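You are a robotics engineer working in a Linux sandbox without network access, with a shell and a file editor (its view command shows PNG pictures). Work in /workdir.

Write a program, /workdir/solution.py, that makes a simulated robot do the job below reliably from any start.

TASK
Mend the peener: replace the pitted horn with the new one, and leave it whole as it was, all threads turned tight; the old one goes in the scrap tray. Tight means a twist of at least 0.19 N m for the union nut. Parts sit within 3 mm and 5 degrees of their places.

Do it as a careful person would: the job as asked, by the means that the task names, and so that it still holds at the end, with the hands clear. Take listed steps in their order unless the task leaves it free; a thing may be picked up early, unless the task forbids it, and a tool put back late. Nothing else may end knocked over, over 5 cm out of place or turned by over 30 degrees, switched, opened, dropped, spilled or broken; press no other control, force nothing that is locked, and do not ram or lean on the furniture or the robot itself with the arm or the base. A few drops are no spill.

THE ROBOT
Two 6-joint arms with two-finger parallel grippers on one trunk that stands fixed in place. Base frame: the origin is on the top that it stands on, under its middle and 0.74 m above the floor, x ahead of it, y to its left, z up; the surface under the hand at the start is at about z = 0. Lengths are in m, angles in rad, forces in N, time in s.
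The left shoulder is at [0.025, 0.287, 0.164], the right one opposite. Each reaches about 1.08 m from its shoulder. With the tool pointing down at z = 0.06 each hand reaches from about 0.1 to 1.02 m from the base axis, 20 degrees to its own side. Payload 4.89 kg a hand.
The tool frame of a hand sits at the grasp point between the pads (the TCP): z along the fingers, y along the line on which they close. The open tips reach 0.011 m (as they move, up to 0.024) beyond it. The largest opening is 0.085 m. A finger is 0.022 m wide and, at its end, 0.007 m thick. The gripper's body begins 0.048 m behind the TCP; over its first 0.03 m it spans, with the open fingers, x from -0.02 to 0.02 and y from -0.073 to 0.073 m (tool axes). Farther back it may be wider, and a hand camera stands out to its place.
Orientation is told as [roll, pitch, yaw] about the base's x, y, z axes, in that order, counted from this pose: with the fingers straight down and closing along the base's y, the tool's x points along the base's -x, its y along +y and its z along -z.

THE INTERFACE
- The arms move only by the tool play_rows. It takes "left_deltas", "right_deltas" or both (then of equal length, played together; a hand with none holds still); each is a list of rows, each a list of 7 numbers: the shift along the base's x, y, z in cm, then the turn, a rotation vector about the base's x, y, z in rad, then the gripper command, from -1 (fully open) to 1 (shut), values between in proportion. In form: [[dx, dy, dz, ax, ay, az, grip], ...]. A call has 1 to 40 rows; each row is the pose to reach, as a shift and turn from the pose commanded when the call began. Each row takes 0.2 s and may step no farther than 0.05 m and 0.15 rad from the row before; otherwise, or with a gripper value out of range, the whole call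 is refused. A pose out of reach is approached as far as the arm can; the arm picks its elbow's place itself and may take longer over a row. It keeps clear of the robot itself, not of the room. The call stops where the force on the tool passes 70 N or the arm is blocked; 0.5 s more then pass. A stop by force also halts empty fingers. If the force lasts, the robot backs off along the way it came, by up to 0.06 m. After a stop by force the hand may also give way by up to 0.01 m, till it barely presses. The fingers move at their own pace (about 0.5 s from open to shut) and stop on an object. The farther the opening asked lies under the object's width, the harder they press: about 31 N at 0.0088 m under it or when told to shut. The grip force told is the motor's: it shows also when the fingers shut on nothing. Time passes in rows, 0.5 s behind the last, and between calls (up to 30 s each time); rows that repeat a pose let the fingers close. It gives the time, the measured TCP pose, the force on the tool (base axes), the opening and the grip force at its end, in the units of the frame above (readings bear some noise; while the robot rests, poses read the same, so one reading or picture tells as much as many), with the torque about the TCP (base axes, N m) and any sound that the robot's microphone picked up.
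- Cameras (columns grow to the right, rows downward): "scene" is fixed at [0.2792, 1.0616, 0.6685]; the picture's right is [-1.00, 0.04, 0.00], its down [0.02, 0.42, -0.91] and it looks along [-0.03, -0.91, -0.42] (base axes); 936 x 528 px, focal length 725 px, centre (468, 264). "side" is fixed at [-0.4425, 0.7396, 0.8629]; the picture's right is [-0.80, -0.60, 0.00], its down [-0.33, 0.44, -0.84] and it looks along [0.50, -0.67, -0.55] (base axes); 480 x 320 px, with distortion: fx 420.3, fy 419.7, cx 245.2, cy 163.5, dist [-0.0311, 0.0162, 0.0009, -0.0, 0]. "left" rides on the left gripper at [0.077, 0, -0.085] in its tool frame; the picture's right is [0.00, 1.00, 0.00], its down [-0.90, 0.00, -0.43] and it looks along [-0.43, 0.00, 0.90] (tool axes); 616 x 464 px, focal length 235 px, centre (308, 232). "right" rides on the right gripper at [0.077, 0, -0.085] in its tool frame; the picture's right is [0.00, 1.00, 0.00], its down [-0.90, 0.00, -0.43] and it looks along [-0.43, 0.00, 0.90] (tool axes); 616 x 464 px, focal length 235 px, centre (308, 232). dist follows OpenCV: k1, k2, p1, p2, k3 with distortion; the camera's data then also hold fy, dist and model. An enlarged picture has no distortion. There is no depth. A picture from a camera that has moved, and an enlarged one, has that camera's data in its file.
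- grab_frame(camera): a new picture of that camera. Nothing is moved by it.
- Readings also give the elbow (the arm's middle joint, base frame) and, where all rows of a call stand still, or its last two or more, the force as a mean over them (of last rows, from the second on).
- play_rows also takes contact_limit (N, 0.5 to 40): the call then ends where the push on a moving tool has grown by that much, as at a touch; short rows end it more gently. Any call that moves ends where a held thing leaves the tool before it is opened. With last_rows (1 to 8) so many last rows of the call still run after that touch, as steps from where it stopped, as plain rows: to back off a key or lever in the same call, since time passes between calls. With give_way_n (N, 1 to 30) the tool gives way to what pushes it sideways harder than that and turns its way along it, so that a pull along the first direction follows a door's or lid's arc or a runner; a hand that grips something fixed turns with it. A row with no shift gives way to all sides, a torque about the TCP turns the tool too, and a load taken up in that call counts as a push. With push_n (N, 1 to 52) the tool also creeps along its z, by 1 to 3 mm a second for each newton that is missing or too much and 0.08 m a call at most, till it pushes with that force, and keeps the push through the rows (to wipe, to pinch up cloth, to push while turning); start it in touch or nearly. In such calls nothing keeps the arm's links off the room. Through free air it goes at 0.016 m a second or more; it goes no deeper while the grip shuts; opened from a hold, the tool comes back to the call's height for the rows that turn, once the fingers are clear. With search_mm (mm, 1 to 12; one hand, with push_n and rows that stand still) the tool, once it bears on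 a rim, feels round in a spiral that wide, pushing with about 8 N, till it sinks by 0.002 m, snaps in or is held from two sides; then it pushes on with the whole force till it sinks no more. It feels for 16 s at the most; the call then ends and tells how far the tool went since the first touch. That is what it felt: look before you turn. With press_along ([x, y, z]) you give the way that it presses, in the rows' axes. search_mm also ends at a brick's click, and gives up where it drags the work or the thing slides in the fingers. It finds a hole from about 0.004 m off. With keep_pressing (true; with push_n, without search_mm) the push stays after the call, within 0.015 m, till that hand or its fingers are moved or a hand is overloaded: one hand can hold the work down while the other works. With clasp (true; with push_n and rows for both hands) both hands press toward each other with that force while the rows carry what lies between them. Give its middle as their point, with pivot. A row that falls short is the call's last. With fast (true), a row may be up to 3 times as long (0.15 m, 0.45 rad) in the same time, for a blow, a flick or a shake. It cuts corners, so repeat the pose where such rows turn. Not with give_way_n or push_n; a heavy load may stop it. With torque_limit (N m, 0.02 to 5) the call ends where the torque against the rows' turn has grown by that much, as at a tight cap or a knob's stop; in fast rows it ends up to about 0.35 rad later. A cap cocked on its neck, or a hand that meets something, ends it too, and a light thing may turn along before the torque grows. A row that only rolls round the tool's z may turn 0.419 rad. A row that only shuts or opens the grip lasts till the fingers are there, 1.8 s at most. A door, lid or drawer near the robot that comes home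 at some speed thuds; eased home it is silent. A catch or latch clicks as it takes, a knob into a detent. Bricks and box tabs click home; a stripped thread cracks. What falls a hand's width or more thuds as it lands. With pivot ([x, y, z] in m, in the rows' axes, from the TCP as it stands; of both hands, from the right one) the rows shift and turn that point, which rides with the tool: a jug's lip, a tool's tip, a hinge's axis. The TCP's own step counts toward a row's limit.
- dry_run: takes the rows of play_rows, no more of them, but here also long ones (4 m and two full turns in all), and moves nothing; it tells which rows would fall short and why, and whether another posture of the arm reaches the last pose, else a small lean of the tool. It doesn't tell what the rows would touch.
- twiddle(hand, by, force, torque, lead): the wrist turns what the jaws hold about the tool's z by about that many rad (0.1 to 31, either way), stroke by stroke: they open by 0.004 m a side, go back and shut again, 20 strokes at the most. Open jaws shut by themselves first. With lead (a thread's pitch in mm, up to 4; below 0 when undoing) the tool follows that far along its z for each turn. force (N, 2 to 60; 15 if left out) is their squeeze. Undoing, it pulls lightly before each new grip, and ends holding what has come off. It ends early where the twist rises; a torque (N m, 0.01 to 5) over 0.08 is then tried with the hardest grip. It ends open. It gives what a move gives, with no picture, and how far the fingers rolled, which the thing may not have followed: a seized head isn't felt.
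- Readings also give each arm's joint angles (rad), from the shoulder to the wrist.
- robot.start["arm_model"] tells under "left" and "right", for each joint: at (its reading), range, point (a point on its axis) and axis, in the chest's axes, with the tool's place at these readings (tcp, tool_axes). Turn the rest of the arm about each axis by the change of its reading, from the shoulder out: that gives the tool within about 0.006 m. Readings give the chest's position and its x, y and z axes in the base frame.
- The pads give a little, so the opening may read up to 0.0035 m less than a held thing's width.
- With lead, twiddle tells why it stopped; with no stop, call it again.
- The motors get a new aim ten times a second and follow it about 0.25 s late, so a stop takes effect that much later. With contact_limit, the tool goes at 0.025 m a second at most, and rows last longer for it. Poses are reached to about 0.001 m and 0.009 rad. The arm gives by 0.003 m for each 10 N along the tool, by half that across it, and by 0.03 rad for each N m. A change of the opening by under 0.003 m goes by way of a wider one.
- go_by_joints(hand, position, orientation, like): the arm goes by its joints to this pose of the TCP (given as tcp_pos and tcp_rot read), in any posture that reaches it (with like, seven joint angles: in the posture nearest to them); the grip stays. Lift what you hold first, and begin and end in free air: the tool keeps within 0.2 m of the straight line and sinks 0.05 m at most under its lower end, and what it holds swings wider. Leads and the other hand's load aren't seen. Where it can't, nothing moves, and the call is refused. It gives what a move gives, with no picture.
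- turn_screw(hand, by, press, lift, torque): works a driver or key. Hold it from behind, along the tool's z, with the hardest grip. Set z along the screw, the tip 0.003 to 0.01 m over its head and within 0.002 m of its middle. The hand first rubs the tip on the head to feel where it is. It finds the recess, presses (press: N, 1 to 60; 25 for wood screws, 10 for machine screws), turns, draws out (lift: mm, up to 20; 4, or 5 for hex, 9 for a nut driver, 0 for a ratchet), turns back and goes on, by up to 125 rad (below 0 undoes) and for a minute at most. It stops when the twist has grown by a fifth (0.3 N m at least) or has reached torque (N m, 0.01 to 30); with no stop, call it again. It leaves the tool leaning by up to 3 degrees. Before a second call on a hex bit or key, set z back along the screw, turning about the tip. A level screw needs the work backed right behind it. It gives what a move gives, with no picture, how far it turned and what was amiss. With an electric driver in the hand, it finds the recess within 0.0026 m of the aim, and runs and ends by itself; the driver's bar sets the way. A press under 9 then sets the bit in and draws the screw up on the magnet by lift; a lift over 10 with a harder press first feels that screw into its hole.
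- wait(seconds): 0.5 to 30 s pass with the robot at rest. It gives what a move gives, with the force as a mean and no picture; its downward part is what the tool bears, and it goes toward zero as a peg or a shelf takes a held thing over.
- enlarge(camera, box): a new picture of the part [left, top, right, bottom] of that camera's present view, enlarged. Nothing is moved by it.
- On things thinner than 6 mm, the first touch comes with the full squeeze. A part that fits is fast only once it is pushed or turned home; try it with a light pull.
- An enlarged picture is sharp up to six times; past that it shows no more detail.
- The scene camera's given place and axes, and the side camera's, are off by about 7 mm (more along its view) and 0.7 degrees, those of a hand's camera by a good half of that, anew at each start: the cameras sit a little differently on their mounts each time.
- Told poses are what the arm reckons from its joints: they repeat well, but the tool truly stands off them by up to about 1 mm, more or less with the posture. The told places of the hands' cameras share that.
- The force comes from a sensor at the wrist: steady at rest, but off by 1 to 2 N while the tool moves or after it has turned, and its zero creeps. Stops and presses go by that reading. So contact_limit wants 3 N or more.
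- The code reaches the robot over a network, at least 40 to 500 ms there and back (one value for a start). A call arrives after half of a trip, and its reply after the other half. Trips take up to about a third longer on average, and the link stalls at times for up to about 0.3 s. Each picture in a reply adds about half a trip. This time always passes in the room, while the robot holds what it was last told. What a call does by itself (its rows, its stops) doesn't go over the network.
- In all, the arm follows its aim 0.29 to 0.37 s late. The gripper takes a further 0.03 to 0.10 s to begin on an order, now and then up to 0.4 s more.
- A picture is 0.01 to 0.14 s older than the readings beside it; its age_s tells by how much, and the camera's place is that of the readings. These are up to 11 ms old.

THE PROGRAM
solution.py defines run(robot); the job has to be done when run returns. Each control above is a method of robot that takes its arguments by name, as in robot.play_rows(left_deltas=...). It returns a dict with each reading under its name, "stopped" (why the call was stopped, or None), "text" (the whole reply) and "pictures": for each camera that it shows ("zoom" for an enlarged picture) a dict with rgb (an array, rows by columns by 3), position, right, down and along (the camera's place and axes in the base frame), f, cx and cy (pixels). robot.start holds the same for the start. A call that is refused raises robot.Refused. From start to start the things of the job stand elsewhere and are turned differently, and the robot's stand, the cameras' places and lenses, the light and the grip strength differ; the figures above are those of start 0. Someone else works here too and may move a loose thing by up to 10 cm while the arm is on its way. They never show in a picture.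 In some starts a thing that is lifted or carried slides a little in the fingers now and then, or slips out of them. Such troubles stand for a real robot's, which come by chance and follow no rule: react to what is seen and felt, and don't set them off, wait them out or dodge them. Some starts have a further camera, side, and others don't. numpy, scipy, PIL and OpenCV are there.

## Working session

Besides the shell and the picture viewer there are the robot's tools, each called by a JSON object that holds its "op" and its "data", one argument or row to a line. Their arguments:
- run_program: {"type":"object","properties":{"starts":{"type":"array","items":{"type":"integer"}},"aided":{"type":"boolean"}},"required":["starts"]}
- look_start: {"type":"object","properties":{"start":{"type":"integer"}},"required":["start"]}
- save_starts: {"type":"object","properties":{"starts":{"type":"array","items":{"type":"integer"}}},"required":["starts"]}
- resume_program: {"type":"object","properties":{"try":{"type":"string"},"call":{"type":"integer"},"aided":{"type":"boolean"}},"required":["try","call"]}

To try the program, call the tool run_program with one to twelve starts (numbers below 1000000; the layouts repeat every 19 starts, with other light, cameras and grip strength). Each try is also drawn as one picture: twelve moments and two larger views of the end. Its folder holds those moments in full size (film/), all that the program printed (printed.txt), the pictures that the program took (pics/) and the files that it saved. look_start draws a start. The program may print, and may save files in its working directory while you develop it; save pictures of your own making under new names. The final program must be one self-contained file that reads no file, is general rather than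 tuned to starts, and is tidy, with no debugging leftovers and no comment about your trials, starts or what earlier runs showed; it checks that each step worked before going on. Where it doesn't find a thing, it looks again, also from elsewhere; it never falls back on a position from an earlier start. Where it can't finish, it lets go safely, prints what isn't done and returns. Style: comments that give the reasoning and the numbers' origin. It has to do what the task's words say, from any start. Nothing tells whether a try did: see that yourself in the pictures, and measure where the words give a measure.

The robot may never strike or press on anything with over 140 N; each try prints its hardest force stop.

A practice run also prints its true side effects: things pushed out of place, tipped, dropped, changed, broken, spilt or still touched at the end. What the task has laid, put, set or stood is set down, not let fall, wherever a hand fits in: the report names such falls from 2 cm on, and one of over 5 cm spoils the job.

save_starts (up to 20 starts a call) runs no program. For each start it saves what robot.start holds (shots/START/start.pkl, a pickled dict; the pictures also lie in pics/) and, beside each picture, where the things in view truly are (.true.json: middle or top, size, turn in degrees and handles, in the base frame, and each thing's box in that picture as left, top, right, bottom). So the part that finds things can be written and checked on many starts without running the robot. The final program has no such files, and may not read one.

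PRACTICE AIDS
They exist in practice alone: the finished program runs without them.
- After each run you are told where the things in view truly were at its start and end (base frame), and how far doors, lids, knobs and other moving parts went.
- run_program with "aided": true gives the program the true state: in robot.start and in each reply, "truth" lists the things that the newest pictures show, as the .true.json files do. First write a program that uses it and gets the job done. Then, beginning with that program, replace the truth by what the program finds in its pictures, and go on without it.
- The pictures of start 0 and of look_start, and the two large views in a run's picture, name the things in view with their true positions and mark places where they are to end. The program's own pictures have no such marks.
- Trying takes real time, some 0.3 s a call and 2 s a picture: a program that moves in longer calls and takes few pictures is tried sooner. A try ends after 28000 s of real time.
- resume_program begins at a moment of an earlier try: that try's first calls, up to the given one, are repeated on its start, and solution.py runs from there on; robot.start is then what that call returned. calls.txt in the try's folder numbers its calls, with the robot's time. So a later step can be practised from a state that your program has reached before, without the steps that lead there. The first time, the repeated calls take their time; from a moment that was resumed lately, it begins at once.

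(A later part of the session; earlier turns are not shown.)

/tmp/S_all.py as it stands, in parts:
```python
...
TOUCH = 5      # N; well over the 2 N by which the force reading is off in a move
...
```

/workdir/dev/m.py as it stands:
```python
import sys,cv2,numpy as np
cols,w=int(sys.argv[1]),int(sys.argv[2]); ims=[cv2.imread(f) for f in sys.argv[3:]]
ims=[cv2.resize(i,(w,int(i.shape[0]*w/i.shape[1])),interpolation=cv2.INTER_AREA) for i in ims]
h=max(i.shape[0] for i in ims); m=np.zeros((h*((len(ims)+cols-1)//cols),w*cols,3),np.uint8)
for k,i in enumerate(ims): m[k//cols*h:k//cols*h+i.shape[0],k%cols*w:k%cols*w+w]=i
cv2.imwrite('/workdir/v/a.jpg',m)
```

{"op": "run_program", "data": {
  "starts": [19,20,22,23,24,26,27,30,31,33,36,37],
  "aided": true
}}

```text
start 19: the program ran to its end; ended at 497 s after 271 calls; force stops 0; side effects: none; picture: runs/012_start19/film.png
truly, at the start (base frame, m): horn middle [0.083, -0.033, 0.028], turned -90.0 degrees; shot chamber middle [0.175, 0.0, 0.121], turned -90.0 degrees; union nut middle [0.175, 0.0, 0.092], turned -90.0 degrees; scrap tray top [0.245, -0.22, 0.004], turned -90.0 degrees; leaflet middle [0.452, 0.005, 0.133], turned -89.0 degrees; scrap tray middle [0.245, -0.22, 0.014], turned -90.0 degrees; grease tub middle [0.545, -0.61, 0.045], turned -105.0 degrees
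truly, at the end (base frame, m): horn middle [0.175, 0.0, 0.093], turned -75.0 degrees; shot chamber middle [0.175, 0.0, 0.121], turned -90.0 degrees; union nut middle [0.175, 0.0, 0.092], turned 9.0 degrees; pitted horn middle [0.256, -0.22, 0.015], turned 99.0 degrees; scrap tray top [0.245, -0.22, 0.004], turned -90.0 degrees; scrap tray middle [0.245, -0.22, 0.014], turned -90.0 degrees; leaflet middle [0.452, 0.005, 0.133], turned -89.0 degrees
The union nut is down, and has taken a twist of 0.37 N m.
The peener is mended, and the pitted horn is in the scrap tray.

start 20: the program ran to its end; ended at 531 s after 287 calls; force stops 0; side effects: none; picture: runs/012_start20/film.png
truly, at the start (base frame, m): horn middle [0.096, -0.204, 0.011], turned 177.0 degrees; shot chamber middle [0.125, -0.05, 0.121], turned -90.0 degrees; union nut middle [0.125, -0.05, 0.092], turned -90.0 degrees; scrap tray top [0.195, -0.27, 0.004], turned -90.0 degrees; leaflet middle [0.429, -0.06, 0.133], turned -83.0 degrees; grease tub middle [0.495, -0.66, 0.045], turned -105.0 degrees; horn stand middle [0.185, 0.15, 0.015], turned -90.0 degrees
truly, at the end (base frame, m): horn middle [0.125, -0.05, 0.093], turned 176.0 degrees; guide sleeve middle [0.125, -0.05, 0.089], turned -92.0 degrees; shot chamber middle [0.125, -0.05, 0.121], turned -90.0 degrees; union nut middle [0.125, -0.05, 0.092], turned 0.0 degrees; pitted horn middle [0.199, -0.281, 0.016], turned 5.0 degrees; scrap tray top [0.195, -0.27, 0.004], turned -90.0 degrees; scrap tray middle [0.195, -0.27, 0.014], turned -90.0 degrees; leaflet middle [0.429, -0.06, 0.133], turned -83.0 degrees
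While taking off the union nut: it is no longer in the fingers.
The union nut is down, and has taken a twist of 0.54 N m.
The peener is mended, and the pitted horn is in the scrap tray.

start 22: the program ran to its end; ended at 488 s after 270 calls; force stops 0; side effects: none; picture: runs/012_start22/film.png
truly, at the start (base frame, m): horn middle [0.338, -0.025, 0.028], turned 19.0 degrees; shot chamber middle [0.275, 0.05, 0.121], turned -90.0 degrees; union nut middle [0.275, 0.05, 0.092], turned -90.0 degrees; scrap tray top [0.345, -0.17, 0.004], turned -90.0 degrees; leaflet middle [0.536, -0.048, 0.133], turned -83.0 degrees; scrap tray middle [0.345, -0.17, 0.014], turned -90.0 degrees; horn stand middle [0.335, 0.25, 0.015], turned -90.0 degrees
truly, at the end (base frame, m): horn middle [0.275, 0.05, 0.093], turned 19.0 degrees; guide sleeve middle [0.276, 0.05, 0.089], turned -89.0 degrees; shot chamber middle [0.275, 0.05, 0.121], turned -90.0 degrees; union nut middle [0.275, 0.05, 0.092], turned 3.0 degrees; pitted horn middle [0.343, -0.159, 0.016], turned 16.0 degrees; scrap tray top [0.345, -0.17, 0.004], turned -90.0 degrees; scrap tray middle [0.345, -0.17, 0.014], turned -90.0 degrees; leaflet middle [0.536, -0.048, 0.133], turned -83.0 degrees; horn stand middle [0.335, 0.25, 0.015], turned -90.0 degrees
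The union nut is down, and has taken a twist of 0.44 N m.
The peener is mended, and the pitted horn is in the scrap tray.

start 23: the program ran to its end; ended at 541 s after 263 calls; force stops 0; side effects: none; picture: runs/012_start23/film.png
truly, at the start (base frame, m): horn middle [0.293, 0.273, 0.028], turned 102.0 degrees; shot chamber middle [0.175, 0.15, 0.121], turned -90.0 degrees; union nut middle [0.175, 0.15, 0.092], turned -90.0 degrees; scrap tray top [0.245, -0.07, 0.004], turned -90.0 degrees; leaflet middle [0.442, 0.117, 0.133], turned -86.0 degrees; horn stand middle [0.235, 0.35, 0.015], turned -90.0 degrees; sleeve carton middle [0.54, 0.73, 0.03], turned -83.0 degrees; scrap tray middle [0.245, -0.07, 0.014], turned -90.0 degrees
truly, at the end (base frame, m): horn middle [0.175, 0.15, 0.093], turned 73.0 degrees; guide sleeve middle [0.175, 0.15, 0.089], turned -90.0 degrees; shot chamber middle [0.174, 0.15, 0.121], turned -90.0 degrees; union nut middle [0.175, 0.15, 0.092], turned 2.0 degrees; pitted horn middle [0.242, -0.058, 0.016], turned -169.0 degrees; scrap tray top [0.245, -0.07, 0.004], turned -90.0 degrees; scrap tray middle [0.245, -0.07, 0.014], turned -90.0 degrees; leaflet middle [0.442, 0.117, 0.133], turned -86.0 degrees; horn stand middle [0.235, 0.35, 0.015], turned -90.0 degrees
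The union nut is down, and has taken a twist of 0.58 N m.
The peener is mended, and the pitted horn is in the scrap tray.

start 24: the program ran to its end; ended at 473 s after 277 calls; force stops 0; side effects: none; picture: runs/012_start24/film.png
truly, at the start (base frame, m): horn middle [0.141, 0.228, 0.028], turned 103.0 degrees; shot chamber middle [0.175, 0.1, 0.121], turned -90.0 degrees; union nut middle [0.175, 0.1, 0.092], turned -90.0 degrees; scrap tray top [0.245, -0.12, 0.004], turned -90.0 degrees; leaflet middle [0.462, 0.021, 0.133], turned -101.0 degrees; scrap tray middle [0.245, -0.12, 0.014], turned -90.0 degrees; sleeve carton middle [0.54, 0.68, 0.03], turned -83.0 degrees; horn stand middle [0.235, 0.3, 0.015], turned -90.0 degrees
truly, at the end (base frame, m): horn middle [0.175, 0.1, 0.093], turned 88.0 degrees; guide sleeve middle [0.175, 0.1, 0.089], turned -105.0 degrees; shot chamber middle [0.175, 0.1, 0.121], turned -90.0 degrees; union nut middle [0.175, 0.1, 0.092], turned 2.0 degrees; pitted horn middle [0.247, -0.107, 0.015], turned -153.0 degrees; scrap tray top [0.245, -0.12, 0.004], turned -90.0 degrees; scrap tray middle [0.245, -0.12, 0.014], turned -90.0 degrees; leaflet middle [0.462, 0.021, 0.133], turned -101.0 degrees; horn stand middle [0.235, 0.3, 0.015], turned -90.0 degrees
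The union nut is down, and has taken a twist of 0.57 N m.
The peener is mended, and the pitted horn is in the scrap tray.

start 26: the program ran to its end; ended at 458 s after 257 calls; force stops 0; side effects: none; picture: runs/012_start26/film.png
truly, at the start (base frame, m): horn middle [0.197, 0.283, 0.012], turned 53.0 degrees; shot chamber middle [0.325, 0.05, 0.121], turned -90.0 degrees; union nut middle [0.325, 0.05, 0.092], turned -90.0 degrees; scrap tray top [0.395, -0.17, 0.004], turned -90.0 degrees; leaflet middle [0.615, 0.059, 0.133], turned -87.0 degrees; scrap tray middle [0.395, -0.17, 0.014], turned -90.0 degrees; horn stand middle [0.317, 0.295, 0.015], turned -79.0 degrees
truly, at the end (base frame, m): horn middle [0.188, 0.08, 0.012], turned 89.0 degrees; guide sleeve middle [0.27, -0.089, 0.011], turned -121.0 degrees; shot chamber middle [0.389, 0.181, 0.021], turned -76.0 degrees; union nut middle [0.195, 0.046, 0.02], turned 4.0 degrees; pitted horn middle [0.394, -0.159, 0.016], turned 16.0 degrees; scrap tray top [0.395, -0.17, 0.004], turned -90.0 degrees; horn stand middle [0.317, 0.295, 0.015], turned -79.0 degrees; scrap tray middle [0.395, -0.17, 0.014], turned -90.0 degrees; leaflet middle [0.615, 0.059, 0.133], turned -87.0 degrees
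While putting on the new horn: the part has slipped out of the fingers.
While putting on the new horn: no hand can get at it.
While putting on the new horn: no hand can get at it.
While putting on the new horn: no hand can get at it.
While putting on the new horn: no hand can get at it.
While putting on the new horn: no hand can get at it.
While putting on the new horn: no hand can get at it.
While putting on the new horn: no hand can get at it.
Giving up: putting on the new horn has failed 8 times. Not done: putting on the new horn; putting on the guide sleeve; putting on the shot chamber; putting on the union nut; tightening the union nut; checking on the pitted horn.

start 27: the program ran to its end; ended at 575 s after 320 calls; force stops 0; side effects: none; picture: runs/012_start27/film.png
truly, at the start (base frame, m): horn middle [0.277, 0.19, 0.011], turned 98.0 degrees; shot chamber middle [0.225, -0.05, 0.121], turned -90.0 degrees; union nut middle [0.225, -0.05, 0.092], turned -90.0 degrees; scrap tray top [0.295, -0.27, 0.004], turned -90.0 degrees; leaflet middle [0.485, 0.004, 0.133], turned -88.0 degrees; sleeve carton middle [0.59, 0.53, 0.03], turned -83.0 degrees; scrap tray middle [0.295, -0.27, 0.014], turned -90.0 degrees
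truly, at the end (base frame, m): horn middle [0.225, -0.05, 0.093], turned -34.0 degrees; guide sleeve middle [0.225, -0.05, 0.089], turned -93.0 degrees; shot chamber middle [0.225, -0.05, 0.121], turned -83.0 degrees; union nut middle [0.225, -0.05, 0.092], turned -13.0 degrees; pitted horn middle [0.299, -0.282, 0.015], turned -166.0 degrees; scrap tray top [0.295, -0.27, 0.004], turned -90.0 degrees; scrap tray middle [0.295, -0.27, 0.014], turned -90.0 degrees; leaflet middle [0.485, 0.004, 0.133], turned -88.0 degrees
While taking off the guide sleeve: the right arm finds no way there.
While putting on the union nut: it isn't where it was.
The union nut is down, and has taken a twist of 0.64 N m.
The peener is mended, and the pitted horn is in the scrap tray.

start 30: the program ran to its end; ended at 478 s after 268 calls; force stops 0; side effects: none; picture: runs/012_start30/film.png
truly, at the start (base frame, m): horn middle [0.179, 0.066, 0.04], turned 170.0 degrees; shot chamber middle [0.125, 0.05, 0.121], turned -90.0 degrees; union nut middle [0.125, 0.05, 0.092], turned -90.0 degrees; scrap tray top [0.195, -0.17, 0.004], turned -90.0 degrees; leaflet middle [0.405, -0.078, 0.133], turned -99.0 degrees; scrap tray middle [0.195, -0.17, 0.014], turned -90.0 degrees
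truly, at the end (base frame, m): horn middle [0.125, 0.05, 0.093], turned 155.0 degrees; shot chamber middle [0.125, 0.05, 0.121], turned -90.0 degrees; union nut middle [0.125, 0.05, 0.092], turned 3.0 degrees; pitted horn middle [0.185, -0.179, 0.016], turned 169.0 degrees; scrap tray top [0.195, -0.17, 0.004], turned -90.0 degrees; scrap tray middle [0.195, -0.17, 0.014], turned -90.0 degrees; leaflet middle [0.405, -0.078, 0.133], turned -99.0 degrees
The union nut is down, and has taken a twist of 0.61 N m.
The peener is mended, and the pitted horn is in the scrap tray.

start 31: the program ran to its end; ended at 645 s after 342 calls; force stops 0; side effects: none; picture: runs/012_start31/film.png
truly, at the start (base frame, m): horn middle [0.267, -0.091, 0.04], turned 99.0 degrees; shot chamber middle [0.275, -0.05, 0.121], turned -90.0 degrees; union nut middle [0.275, -0.05, 0.092], turned -90.0 degrees; scrap tray top [0.345, -0.27, 0.004], turned -90.0 degrees; leaflet middle [0.551, 0.039, 0.133], turned -99.0 degrees; grease tub middle [0.645, -0.66, 0.045], turned -105.0 degrees; horn stand middle [0.335, 0.15, 0.015], turned -90.0 degrees
truly, at the end (base frame, m): guide sleeve middle [0.275, -0.05, 0.089], turned -105.0 degrees; shot chamber middle [0.276, -0.05, 0.121], turned -110.0 degrees; union nut middle [0.275, -0.05, 0.092], turned -23.0 degrees; pitted horn middle [0.359, -0.271, 0.016], turned 77.0 degrees; scrap tray top [0.345, -0.27, 0.004], turned -90.0 degrees; scrap tray middle [0.345, -0.27, 0.014], turned -90.0 degrees; leaflet middle [0.551, 0.039, 0.133], turned -99.0 degrees
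While putting on the union nut: it has touched the peener too early.
While putting on the union nut: it has touched the peener too early.
While putting on the union nut: it has stopped 21 mm over its seat.
While putting on the union nut: it has stopped 22 mm over its seat.
While putting on the union nut: it has touched the peener too early.
The union nut is down, and has taken a twist of 0.36 N m.
The peener is mended, and the pitted horn is in the scrap tray.

start 33: the program ran to its end; ended at 546 s after 293 calls; force stops 0; side effects: none; picture: runs/012_start33/film.png
truly, at the start (base frame, m): horn middle [0.323, 0.269, 0.042], turned -137.0 degrees; shot chamber middle [0.325, 0.05, 0.121], turned -90.0 degrees; union nut middle [0.325, 0.05, 0.092], turned -90.0 degrees; pitted horn middle [0.325, 0.05, 0.093], turned -90.0 degrees; scrap tray top [0.395, -0.17, 0.004], turned -90.0 degrees; leaflet middle [0.604, -0.009, 0.133], turned -86.0 degrees; horn stand middle [0.306, 0.231, 0.015], turned -74.0 degrees; scrap tray middle [0.395, -0.17, 0.014], turned -90.0 degrees
truly, at the end (base frame, m): horn middle [0.325, 0.05, 0.093], turned -166.0 degrees; guide sleeve middle [0.325, 0.049, 0.089], turned -90.0 degrees; shot chamber middle [0.325, 0.05, 0.121], turned -106.0 degrees; union nut middle [0.325, 0.05, 0.092], turned 24.0 degrees; pitted horn middle [0.394, -0.16, 0.015], turned 27.0 degrees; scrap tray top [0.395, -0.17, 0.004], turned -90.0 degrees; scrap tray middle [0.395, -0.17, 0.014], turned -90.0 degrees; leaflet middle [0.604, -0.009, 0.133], turned -86.0 degrees; horn stand middle [0.306, 0.231, 0.015], turned -74.0 degrees
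While putting on the shot chamber: it isn't where it was.
The union nut is down, and has taken a twist of 0.36 N m.
The peener is mended, and the pitted horn is in the scrap tray.

start 36: the program ran to its end; ended at 452 s after 267 calls; force stops 0; side effects: none; picture: runs/012_start36/film.png
truly, at the start (base frame, m): horn middle [0.325, -0.117, 0.011], turned 7.0 degrees; shot chamber middle [0.325, 0.0, 0.121], turned -90.0 degrees; union nut middle [0.325, 0.0, 0.092], turned -90.0 degrees; scrap tray top [0.395, -0.22, 0.004], turned -90.0 degrees; leaflet middle [0.609, -0.009, 0.133], turned -95.0 degrees; horn stand middle [0.385, 0.2, 0.015], turned -90.0 degrees; grease tub middle [0.695, -0.61, 0.045], turned -105.0 degrees; scrap tray middle [0.395, -0.22, 0.014], turned -90.0 degrees
truly, at the end (base frame, m): horn middle [0.325, 0.0, 0.093], turned -11.0 degrees; shot chamber middle [0.325, -0.001, 0.121], turned -90.0 degrees; union nut middle [0.325, 0.0, 0.092], turned -1.0 degrees; pitted horn middle [0.405, -0.216, 0.016], turned -74.0 degrees; scrap tray top [0.395, -0.22, 0.004], turned -90.0 degrees; scrap tray middle [0.395, -0.22, 0.014], turned -90.0 degrees; leaflet middle [0.609, -0.009, 0.133], turned -95.0 degrees
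The union nut is down, and has taken a twist of 0.67 N m.
The peener is mended, and the pitted horn is in the scrap tray.

start 37: the program ran to its end; ended at 440 s after 261 calls; force stops 0; side effects: none; picture: runs/012_start37/film.png
truly, at the start (base frame, m): horn middle [0.132, 0.122, 0.028], turned 39.0 degrees; shot chamber middle [0.125, 0.05, 0.121], turned -90.0 degrees; union nut middle [0.125, 0.05, 0.092], turned -90.0 degrees; scrap tray top [0.195, -0.17, 0.004], turned -90.0 degrees; leaflet middle [0.376, -0.057, 0.133], turned -91.0 degrees; sleeve carton middle [0.49, 0.63, 0.03], turned -83.0 degrees; scrap tray middle [0.195, -0.17, 0.014], turned -90.0 degrees
truly, at the end (base frame, m): horn middle [0.125, 0.05, 0.093], turned 24.0 degrees; shot chamber middle [0.125, 0.05, 0.121], turned -90.0 degrees; union nut middle [0.125, 0.05, 0.092], turned 10.0 degrees; pitted horn middle [0.202, -0.181, 0.016], turned -153.0 degrees; scrap tray top [0.195, -0.17, 0.004], turned -90.0 degrees; scrap tray middle [0.195, -0.17, 0.014], turned -90.0 degrees; leaflet middle [0.376, -0.057, 0.133], turned -91.0 degrees
The union nut is down, and has taken a twist of 0.38 N m.
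The peener is mended, and the pitted horn is in the scrap tray.
```

```bash
cd /workdir; cat > dev/ctx.sh <<'E'
# usage: ctx.sh run pattern before after
grep -m${5:-1} -B$3 -A$4 -E "$2" /workdir/runs/$1/full.txt | grep -v -E "^   view|things" | sed 's/the force on the tool changed.*/TOUCH/; s/-0\.0,/0,/g; s/ 0\.0,/ 0,/g; s/contact_limit/cl/; s/stopped in row/row/' | cut -c1-240
E
sh dev/ctx.sh 012_start20 TROUBLE 12 30; echo ======; sh dev/ctx.sh 012_start26 TROUBLE 12 14
```

```text
   #57 l 1 [0.0, 0, 0, 0, 0, 0, -0.43]  t 123.8 [0.1246, -0.0503, 0.1079] [0.0, 0.004, 1.552] [-6.5, 0, -3.3] [-0.06, -0.84, -0.01] 0.0607 0.0  
   #58 l 14 [0, 0, 0, 0, 0, -5.4, -0.43]  t 127.5 [0.1242, -0.0508, 0.1074] [0.002, 0.002, 2.431] [-0.2, 0.3, 0.1] [-0.06, -0.04, -0.01] 0.0607 0.1  
   #59 l 1 [0.0, 0, 0, 0, 0, 0, 0.19]  t 128.7 [0.1248, -0.05, 0.1076] [0.0, 0.002, 2.431] [2.3, 2.6, 0.9] [0.01, -0.05, -0.03] 0.0469 32.8  
   #60 l 39 [0.0, 0, 0.13, 0, 0, 5.4, 0.19] {'torque_limit': 1.5} t 137.3 [0.1246, -0.0501, 0.1088] [0.002, 0.002, 1.548] [-6.0, 0, -2.9] [-0.04, -0.81, 0.0] 0.0469 33.2  
   TRUTH union nut [0.125, -0.05, 0.098] z[0.078, 0.117] y6.0 t0
   #61 l 7 [0.0, 0, 0.6, 0, 0, 0, 0.19] {'cl': 10} t 139.5 [0.1244, -0.05, 0.1146] [0.002, 0.002, 1.548] [-0.7, 0.1, -2.5] [-0.04, -0.11, -0.01] 0.0469 33.0  
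   TRUTH union nut [0.125, -0.05, 0.104] z[0.084, 0.123] y6.0 t0
   #62 l 16 [0.0, 0, 7.5, 0, 0, 0, 0.19] {'cl': 20} t 143.6 [0.1242, -0.0496, 0.19] [0.002, 0.002, 1.548] [-0.4, 0.6, -2.5] [-0.08, -0.05, 0.02] 0.0465 32.7  
   TRUTH union nut [0.124, -0.05, 0.179] z[0.159, 0.199] y6.0 t0
   #64 l 6 [13.08, -5.5, -7.94, 0, 0, 0.02, 0.19]  t 146.3 [0.2552, -0.105, 0.1113] [0.0, 0.005, 1.574] [0.5, -0.4, 0.0] [0.06, 0.07, 0.03] 0.0347 0.0  ['heard: thud']
   SOUND 64 ['heard: thud']
   TRUTH union nut [0.256, -0.109, 0.021] z[0.001, 0.041] y15.0 t0
TROUBLE taking off the union nut it is no longer in the fingers
== taking off the union nut 146.3 cpu 18
   #65 l 1 [0.0, 0, 0, 0, 0, 0, -0.43]  t 147.5 [0.2552, -0.1051, 0.1108] [0.0, 0.005, 1.574] [0.4, 0.1, 0.5] [-0.02, 0.06, 0.02] 0.0607 0.0  
   TRUTH union nut [0.256, -0.109, 0.02] z[0.0, 0.039] y15.0 t0
   #67 l 13 [-3.51, 22.5, 24.91, 0, 0, -1.57, -0.43]  t 151.1 [0.2197, 0.1198, 0.3595] [-0.005, 0.002, -0.004] [2.9, -0.1, 1.6] [0.05, 0.4, 0.03] 0.0607 0.0  
   TRUTH guide sleeve [0.125, -0.05, 0.089] z[0.078, 0.1] y-90.0 t0
   #70 l 5 [16.01, -11.99, 0.01, 0, 0, 0, -0.43]  t 153.3 [0.38, -0.0008, 0.3601] [0.003, 0.003, 0.002] [2.7, 0.4, 1.8] [-0.07, 0.34, 0.0] 0.0607 0.0  
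   #73 l 6 [-18.0, -13.98, 0, 0, 0, 0, -0.43]  t 155.7 [0.1999, -0.1393, 0.36] [0.004, 0, 0.002] [3.1, 0.3, 1.2] [-0.02, 0.42, 0.03] 0.0607 0.1  
  candidate union nut 0.58 mid [ 0.2556 -0.1097  0.0186] foot -0.0009 tilt 0.0 bearing 0
  candidate union nut 0.29 mid [ 0.0894 -0.07    0.0362] foot 0.0362 tilt 90.0 bearing 0
  candidate union nut 0.22 mid [ 0.2523 -0.105   0.0204] foot 0.0399 tilt 180.0 bearing 0
  candidate union nut 0.21 mid [ 0.1599 -0.0213  0.0324] foot 0.0324 tilt 90.0 bearing -179
   #75 l 1 [0.0, 0, 0, 0, 0, 0, -1.0]  t 168.4 [0.2, -0.1391, 0.3601] [0.002, 0.002, 0.002] [3.3, 0.8, 1.0] [-0.1, 0.43, 0.01] 0.0851 0.1  
   #77 l 7 [5.56, 3.01, -26.64, 0, 0, 0, -1.0]  t 171.0 [0.2558, -0.1094, 0.0938] [0.0, 0.002, 0.002] [2.6, 0.1, 2.0] [0.0, 0.35, 0.01] 0.0851 0.2  
   #80 l 13 [-0.01, -0.01, -0.01, 0, 0, 1.57, -1.0]  t 175.0 [0.2559, -0.1095, 0.0935] [0.002, -0.002, 1.567] [0.2, 0.2, 0.1] [-0.04, 0.02, 0.02] 0.0851 0.0  
  measured union nut mid [ 0.2554 -0.1095  0.0201] foot 0.0006 tilt 0.1 bearing -150
     likeness union nut 0.61 warmth 0.26
== taking off the shot chamber 175.0 cpu 30
  plan shot chamber left 0.21 lean 0
   #82 l 1 [0.0, 0, 0, 0, 0, 0, 0.05]  t 177.7 [0.2558, -0.1095, 0.0934] [0.002, -0.002, 1.565] [0.3, 0, 0.3] [-0.02, 0.03, 0.02] 0.0409 0.1  
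   #83 l 1 [0.0, 0, 1.0, 0, 0, 0, 0.05]  t 178.8 [0.2558, -0.1096, 0.1033] [0.002, -0.002, 1.565] [0.2, 0.2, -0.4] [-0.02, 0.03, 0.01] 0.0409 0.0  
   #85 l 6 [-13.16, 5.9, 8.05, 0, 0, -0.26, 0.05]  t 181.0 [0.1233, -0.051, 0.1841] [-0.003, -0.004, 1.309] [0.6, 0.1, 0.4] [-0.01, 0.09, 0.0] 0.0409 0.1  
     peener shift [0.1228 0.2749 0.    ] [ 0.1241 -0.0504  0.    ]
     likeness shot chamber 0.83 warmth 2.39
======
   #130 l 17 [0.03, 0, -8.0, 0, 0, 0, 0.25] {'cl': 5} t 260.2 [0.1971, 0.2544, 0.0266] [-0.002, 0.881, -1.579] [-0.3, 0.3, 0.2] [-0.05, -0.02, -0.03] 0.0317 0.1  
     moved [-0.2094  0.463   0.    ]
     likeness new horn 0.61 warmth 0.34
   #132 l 1 [-0.01, 0.05, 0, 0, 0, 0, 0.25]  t 261.5 [0.197, 0.2544, 0.0266] [-0.002, 0.881, -1.579] [-0.5, -0.1, 0.2] [-0.02, -0.04, -0.05] 0.0317 0.1  
   #133 l 1 [0.0, 0, 0, 0, 0, 0, 0.86]  t 262.7 [0.1967, 0.2552, 0.0267] [-0.002, 0.881, -1.579] [-0.7, 0.8, 0.5] [-0.08, -0.05, -0.06] 0.018 42.9  
   TRUTH horn [0.196, 0.283, 0.012] z[-0.004, 0.028] y43.0 t96
   #134 l 17 [0.0, 0, 8.0, 0, 0, 0, 0.86] {'cl': 20} t 266.9 [0.1965, 0.2553, 0.1065] [-0.002, 0.881, -1.579] [0.3, -0.4, -1.2] [0.08, 0.02, 0.01] 0.018 42.9  
   TRUTH horn [0.196, 0.283, 0.091] z[0.075, 0.107] y43.0 t96
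   #136 l 18 [11.27, -19.71, 4.08, -1.5, -0.86, 0.79, 0.86]  t 271.3 [0.2936, 0.091, 0.1665] [0.279, -0.573, -0.749] [2.1, -3.9, 2.7] [0.5, 0.47, 0.35] 0.005 0.0 row 17 (left hand): the held thing left the tool; the commanded pose is now th
   SOUND 136 ['heard: thud']
   TRUTH horn [0.213, 0.13, 0.012] z[-0.005, 0.029] y25.0 t96
TROUBLE putting on the new horn the part has slipped out of the fingers
== putting on the new horn 271.3 cpu 26
   #137 l 1 [0.0, 0, 0, 0, 0, 0, 0.25]  t 272.5 [0.2927, 0.0925, 0.1668] [0.288, -0.563, -0.756] [2.2, -4.7, 3.5] [0.57, 0.5, 0.39] 0.0324 0.2  
   TRUTH horn [0.188, 0.08, 0.012] z[-0.004, 0.027] y89.0 t96
   #139 l 8 [-7.36, 2.9, 19.35, -0.05, 0.64, 0.64, 0.25]  t 275.2 [0.2189, 0.1218, 0.3611] [0.009, 0.009, -0.005] [0.7, -3.7, 1.0] [0.49, 0.07, -0.01] 0.0324 0.1  
   #142 l 5 [16.03, -12.05, -0.03, 0, 0, 0, 0.25]  t 277.4 [0.3795, 0.0013, 0.3602] [0.011, 0.009, -0.007] [0.2, -4.3, 1.3] [0.55, -0.01, 0.02] 0.0324 0.0  
   #145 l 6 [-17.98, -14.04, -0.01, 0, 0, 0, 0.25]  t 279.6 [0.1995, -0.1393, 0.3602] [0.005, 0.003, -0.005] [0.1, -4.2, 0.5] [0.58, 0.01, 0.0] 0.0324 0.0  
  candidate new horn 0.21 mid [0.1879 0.0767 0.0137] foot 0.0164 tilt 95.5 bearing -3
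  candidate new horn 0.19 mid [0.3227 0.2443 0.0215] foot 0.0242 tilt 95.5 bearing 12
  candidate new horn 0.13 mid [ 0.5167 -0.0297  0.027 ] foot 0.0545 tilt 180.0 bearing 0
  candidate new horn 0.11 mid [0.3032 0.2284 0.0384] foot 0.0659 tilt 180.0 bearing 0
```

```bash
cd /workdir; grep -E "no way|dry|plan" runs/012_start27/log.txt | cut -c1-250 | head -24; echo =====; awk '/== putting on the union/,/== tightening/' runs/012_start31/full.txt | grep -E "TRUTH|in hand|TROUB|rim|peener shift|search|seated" | cut -c1-200 | head -60
```

```text
  plan new horn right 13.85 lean 78
  plan union nut right 0.16 lean 0
  plan shot chamber right 0.49 lean 15
  plan guide sleeve right 0.24 lean 0
  no way to [ 0.2238 -0.0499  0.1099] [ 0.  0. -1.] route
  no way to [ 0.2238 -0.0499  0.1099] [ 0. -0. -1.] route
  no way to [ 0.2238 -0.0499  0.1099] [ 0. -0. -1.] route
  no way to [ 0.2238 -0.0499  0.1099] [ 0. -0. -1.] route
  no way to [ 0.2238 -0.0499  0.1099] [ 0. -0. -1.] route
TROUBLE taking off the guide sleeve the right arm finds no way there
  plan guide sleeve left 1.76 lean 0
  plan pitted horn left 2.51 lean 65
  plan new horn left 2.53 lean 65
  plan guide sleeve left 0.00 lean 0
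  plan shot chamber left 0.00 lean 0
  plan union nut left 0.00 lean 0
  plan union nut left 0.01 lean 0
  plan union nut left 0.00 lean 0
=====
   TRUTH union nut [0.225, -0.18, 0.02] z[0.0, 0.039] y3.0 t0
   TRUTH union nut [0.225, -0.179, 0.076] z[0.057, 0.096] y4.0 t0
   TRUTH union nut [0.225, -0.179, 0.077] z[0.057, 0.096] y4.0 t0
   TRUTH horn [0.275, -0.05, 0.093] z[0.065, 0.12] y98.0 t0
   TRUTH shot chamber [0.275, -0.05, 0.121] z[0.1, 0.142] y-108.0 t0
   TRUTH union nut [0.276, -0.049, 0.155] z[0.131, 0.179] y18.0 t8
   TRUTH guide sleeve [0.275, -0.05, 0.089] z[0.078, 0.1] y-104.0 t0
   TRUTH union nut [0.276, -0.049, 0.155] z[0.132, 0.179] y18.0 t8
     in hand 0.12 [-0.1 -0.5 -0. ] 0.0 deg | 0.29 [-0.1 -0.9 12. ] 9.2 deg |
     peener shift [0.2036 0.2967 0.    ] [ 0.276  -0.0507  0.    ]
   TRUTH guide sleeve [0.275, -0.049, 0.089] z[0.078, 0.1] y-104.0 t0
   TRUTH shot chamber [0.276, -0.05, 0.121] z[0.1, 0.142] y-107.0 t0
   TRUTH union nut [0.276, -0.05, 0.128] z[0.106, 0.151] y19.0 t5
TROUBLE putting on the union nut it has touched the peener too early
   TRUTH union nut [0.276, -0.05, 0.158] z[0.136, 0.18] y19.0 t5
   TRUTH union nut [0.276, -0.05, 0.158] z[0.136, 0.181] y19.0 t5
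   TRUTH shot chamber [0.275, -0.05, 0.121] z[0.1, 0.142] y-107.0 t0
   TRUTH union nut [0.22, 0.121, 0.327] z[0.305, 0.35] y-56.0 t5
   TRUTH union nut [0.22, 0.121, 0.327] z[0.305, 0.349] y-56.0 t5
   TRUTH union nut [0.38, 0.0, 0.327] z[0.305, 0.35] y-56.0 t5
   TRUTH union nut [0.381, 0.0, 0.327] z[0.305, 0.35] y-56.0 t5
   TRUTH union nut [0.38, 0.0, 0.327] z[0.305, 0.35] y-56.0 t5
   TRUTH union nut [0.201, -0.14, 0.327] z[0.305, 0.349] y-56.0 t5
   TRUTH union nut [0.277, -0.049, 0.157] z[0.134, 0.179] y-42.0 t5
   TRUTH union nut [0.277, -0.049, 0.156] z[0.134, 0.179] y-42.0 t5
     in hand 0.11 [-0.2 -0.2 -0. ] 0.0 deg | 0.25 [-2.4 -0.9 -0.8] 20.3 deg |
   TRUTH union nut [0.277, -0.05, 0.156] z[0.134, 0.178] y-42.0 t5
     peener shift [0.082  0.3417 0.    ] [ 0.2761 -0.0504  0.    ]
   TRUTH guide sleeve [0.276, -0.05, 0.089] z[0.078, 0.1] y-105.0 t0
   TRUTH shot chamber [0.276, -0.05, 0.124] z[0.103, 0.145] y-108.0 t0
   TRUTH union nut [0.276, -0.05, 0.127] z[0.105, 0.148] y-42.0 t4
TROUBLE putting on the union nut it has touched the peener too early
   TRUTH shot chamber [0.276, -0.05, 0.154] z[0.133, 0.175] y-109.0 t0
   TRUTH union nut [0.276, -0.05, 0.157] z[0.135, 0.178] y-42.0 t4
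   TRUTH union nut [0.276, -0.05, 0.157] z[0.135, 0.179] y-42.0 t4
   TRUTH shot chamber [0.22, 0.12, 0.325] z[0.303, 0.346] y-123.0 t1
   TRUTH union nut [0.22, 0.12, 0.327] z[0.306, 0.349] y-56.0 t3
   TRUTH shot chamber [0.22, 0.12, 0.325] z[0.303, 0.346] y-124.0 t1
   TRUTH shot chamber [0.38, 0.0, 0.325] z[0.303, 0.346] y-124.0 t0
   TRUTH union nut [0.38, 0.0, 0.327] z[0.306, 0.349] y-56.0 t4
   TRUTH shot chamber [0.38, 0.0, 0.324] z[0.303, 0.346] y-124.0 t0
   TRUTH shot chamber [0.38, 0.0, 0.325] z[0.303, 0.346] y-124.0 t0
   TRUTH shot chamber [0.2, -0.14, 0.324] z[0.303, 0.346] y-124.0 t1
   TRUTH union nut [0.2, -0.14, 0.327] z[0.306, 0.349] y-56.0 t3
   TRUTH shot chamber [0.2, -0.14, 0.325] z[0.303, 0.346] y-124.0 t1
   TRUTH union nut [0.2, -0.14, 0.328] z[0.306, 0.349] y-56.0 t3
   TRUTH shot chamber [0.276, -0.05, 0.153] z[0.132, 0.175] y-109.0 t1
   TRUTH union nut [0.276, -0.05, 0.156] z[0.135, 0.178] y-41.0 t3
   TRUTH shot chamber [0.275, -0.05, 0.154] z[0.132, 0.175] y-108.0 t0
   TRUTH union nut [0.276, -0.05, 0.156] z[0.135, 0.178] y-41.0 t4
     in hand 0.10 [-0. -0. -0.] 0.0 deg | 0.28 [-8.2  0.4  4.2] 21.6 deg |
   TRUTH shot chamber [0.275, -0.05, 0.154] z[0.132, 0.175] y-108.0 t1
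   TRUTH union nut [0.276, -0.05, 0.157] z[0.135, 0.178] y-41.0 t4
     peener shift [-0.2335  0.1552  0.    ] [ 0.2759 -0.0502  0.    ]
   TRUTH shot chamber [0.275, -0.05, 0.121] z[0.1, 0.142] y-109.0 t0
   TRUTH union nut [0.276, -0.05, 0.11] z[0.089, 0.132] y-41.0 t3
   TRUTH union nut [0.276, -0.05, 0.099] z[0.077, 0.12] y-41.0 t3
   TRUTH union nut [0.275, -0.05, 0.098] z[0.078, 0.117] y-41.0 t0
     seated at 21.4 [-0.4013  0.3212 21.4996]
TROUBLE putting on the union nut it has stopped 21 mm over its seat
```

```bash
cd /workdir; for d in runs/012_*; do echo $d | cut -c10-; grep "in hand" $d/log.txt | sed 's/ *in hand//; s/ 0.0 deg//; s/  */ /g' | awk -F'|' '{split($1,a," "); split($2,b," "); if (b[1]>a[1]+0.05) print "   ",$0; else printf "%s ",a[1]} END {print ""}'; done; awk '/== putting on the union/,/TROUBLE/' runs/012_start31/full.txt | grep -E "#" | head -9 | cut -c1-220; python3 dev/m.py 3 500 $(ls runs/012_start31/d*hand.jpg | tail -6)
```

```text
start19
     0.48 [-0.1 -0.1 -0. ] 0.1 deg | 0.54 [ 0.8 -0.2 -1.4] 0.2 deg |
0.72      0.61 [ 0. -0.1 0. ] | 0.67 [ 0.1 -0. -0.7] 0.9 deg |
     0.63 [0.2 0.1 0. ] | 0.71 [-1.4 0.2 2.2] 3.4 deg |
0.55 0.54 0.63 0.50 
start20
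0.71      0.18 [ 0. -0.3 0. ] | 0.64 [-0.5 0.7 -2.9] 0.8 deg |
0.66      0.36 [-0.1 -0. -0. ] | 0.60 [-0.2 -0.1 3.1] 5.2 deg |
     0.29 [ 0.5 -0.4 0. ] | 0.56 [ 0.8 -0.3 3.7] 3.0 deg |
0.54 0.66 0.53 
start22
     0.46 [ 0.2 0. -0. ] | 0.52 [1. 0.2 0.2] 1.0 deg |
0.74 0.66 0.54 0.61 0.63 0.69 0.46 
start23
0.55 0.67 0.60 0.72      0.57 [-0.6 -0.5 -0. ] | 0.63 [-0.4 -0.6 0.3] 0.8 deg |
0.69 0.63      0.46 [ 0.4 -0.4 0. ] | 0.53 [ 1.2 -0.7 -0.1] 0.8 deg |

start24
0.63 0.67      0.60 [-0.4 -0. -0. ] | 0.67 [-0.3 -0. -0.9] 1.0 deg |
     0.62 [ 1.1 0.1 -0. ] 0.1 deg | 0.75 [ 1.9 0.1 -0.9] 0.1 deg |
0.55      0.55 [ 0.3 0.2 -0. ] | 0.61 [ 0.5 0.4 -0.6] 1.1 deg |
0.66 0.50 
start26
0.58 0.70 0.63 0.47 
start27
     0.52 [-0.8 -0.5 -0. ] 0.1 deg | 0.61 [-0.3 -0.6 0.4] 1.1 deg |
0.66      0.56 [ 0.1 -0.3 0. ] | 0.66 [ 0.1 -0.4 -0.8] 1.8 deg |
0.63      0.54 [ 0.5 -0.4 0. ] | 0.63 [-1.2 -0.5 2.5] 3.7 deg |
     0.63 [ 0.5 -0.4 0. ] 0.1 deg | 0.70 [ 0.3 -0.5 -0.3] 1.2 deg |
0.73      0.45 [-0. -0.3 -0. ] | 0.52 [ 0.1 -0.5 0. ] 1.0 deg |

start30
0.59 0.72      0.59 [ 0. -0.8 0. ] | 0.65 [ 0.5 -0.8 -1.3] 0.9 deg |
0.71 0.68      0.62 [-0.2 -0. -0. ] | 0.68 [ 0.6 -0.1 -1.8] 0.5 deg |
0.69      0.17 [ 0.4 -0.2 0. ] | 0.53 [0.8 0.5 2.7] 0.3 deg |

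start31
0.53 0.72 0.66 0.61      0.36 [-0.3 -0.4 -0. ] | 0.42 [-0.6 -0.6 1. ] 0.7 deg |
     0.29 [-1.1 -0.4 -0. ] | 0.63 [-0.2 -0.8 -2.7] 0.3 deg |
0.69      0.12 [-0.1 -0.5 -0. ] | 0.29 [-0.1 -0.9 12. ] 9.2 deg |
     0.11 [-0.2 -0.2 -0. ] | 0.25 [-2.4 -0.9 -0.8] 20.3 deg |
     0.10 [-0. -0. -0.] | 0.28 [-8.2 0.4 4.2] 21.6 deg |
     0.11 [ 0.1 -0.2 -0. ] | 0.28 [ 3. -0.8 11.9] 2.7 deg |
     0.10 [-0.1 -0.3 -0. ] | 0.33 [-12.8 -0.4 11.7] 21.9 deg |
     0.25 [0.2 0. 0. ] | 0.50 [13.3 0.1 13.5] 21.3 deg |

start33
0.59 0.75 0.71      0.43 [ 0.6 -0.2 0. ] | 0.60 [-1.3 0.5 2.9] 0.5 deg |
0.63 0.64 0.66 0.52 
start36
     0.49 [-0.2 0.5 -0. ] | 0.57 [ 1. 0.5 -0.7] 0.8 deg |
0.74 0.63 0.55 0.62 0.61 0.74 0.54 
start37
0.54 0.70 0.66      0.27 [ 0.5 -0.1 0. ] | 0.64 [1.2 0.9 0.5] 0.1 deg |
     0.50 [-0.2 0.6 -0. ] | 0.59 [ 0.4 1. -0.8] 0.0 deg |
0.59 0.68      0.46 [ 0.3 0.4 -0. ] 0.1 deg | 0.52 [ 0.8 0.6 -0.1] 0.8 deg |

   #189 l 1 [0.0, 0.0, 0.0, 0.0, 0.0, 0.0, -0.43]  t 371.2 [0.2752, -0.0508, 0.1836] [0.003, 0.0, 1.309] [-0.7, -0.2, -0.5] [0.03, -0.1, -0.03] 0.0608 0.0  
   #191 l 6 [-5.0, -12.89, -8.29, -0.0, -0.0, -0.26, -0.43]  t 373.8 [0.2245, -0.1801, 0.1012] [-0.002, 0.002, 1.051] [-1.1, 0.1, -1.1] [-0.03, -0.17, 0.0] 0.0608 0.1  
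   #193 l 15 [0.03, -0.01, -7.02, 0.0, 0.0, -0.0, -0.43] {'contact_limit': 5} t 378.3 [0.2248, -0.1804, 0.0306] [-0.002, 0.001, 1.044] [-0.1, 0.2, 0.0] [-0.01, -0.02, 0.01] 0.0608 0.0  
   #195 l 1 [0.04, 0.08, 0.0, 0.0, 0.0, 0.0, -0.43]  t 380.0 [0.2252, -0.1792, 0.0306] [-0.002, 0.001, 1.044] [0.4, -0.2, 0.3] [0.03, 0.06, 0.0] 0.0608 0.0  
   #196 l 1 [0.0, 0.0, 0.0, 0.0, 0.0, 0.0, 0.19]  t 381.4 [0.2252, -0.1791, 0.0307] [-0.002, 0.001, 1.044] [0.1, 0.5, 0.3] [-0.01, -0.04, -0.01] 0.0459 31.1  
   #197 l 17 [0.0, 0.0, 8.0, 0.0, 0.0, 0.0, 0.19] {'contact_limit': 20} t 385.8 [0.2254, -0.1791, 0.1101] [-0.002, 0.001, 1.044] [0.8, 0.7, -2.3] [-0.1, 0.11, -0.02] 0.0459 30.9  
   #199 l 6 [5.03, 12.81, 7.82, 0.0, 0.0, 0.26, 0.19]  t 388.8 [0.2761, -0.0507, 0.1882] [-0.002, -0.004, 1.309] [0.7, -0.3, -1.8] [0.02, 0.11, -0.01] 0.0459 30.8  
   #202 l 11 [0.01, 0.02, -4.58, -0.0, 0.0, 0.0, 0.19] {'contact_limit': 5} t 393.1 [0.2762, -0.0514, 0.1609] [0.0, -0.004, 1.309] [-0.2, 0.7, -1.6] [-0.1, -0.02, -0.01] 0.0459 31.1 stopped in row 10 (left hand): the for
   #203 l 7 [0.0, 0.0, 3.0, 0.0, 0.0, 0.0, 0.19] {'contact_limit': 20} t 395.6 [0.2758, -0.0505, 0.191] [0.0, -0.002, 1.309] [0.3, -0.3, -2.6] [0.03, 0.04, -0.01] 0.0459 30.7  
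```

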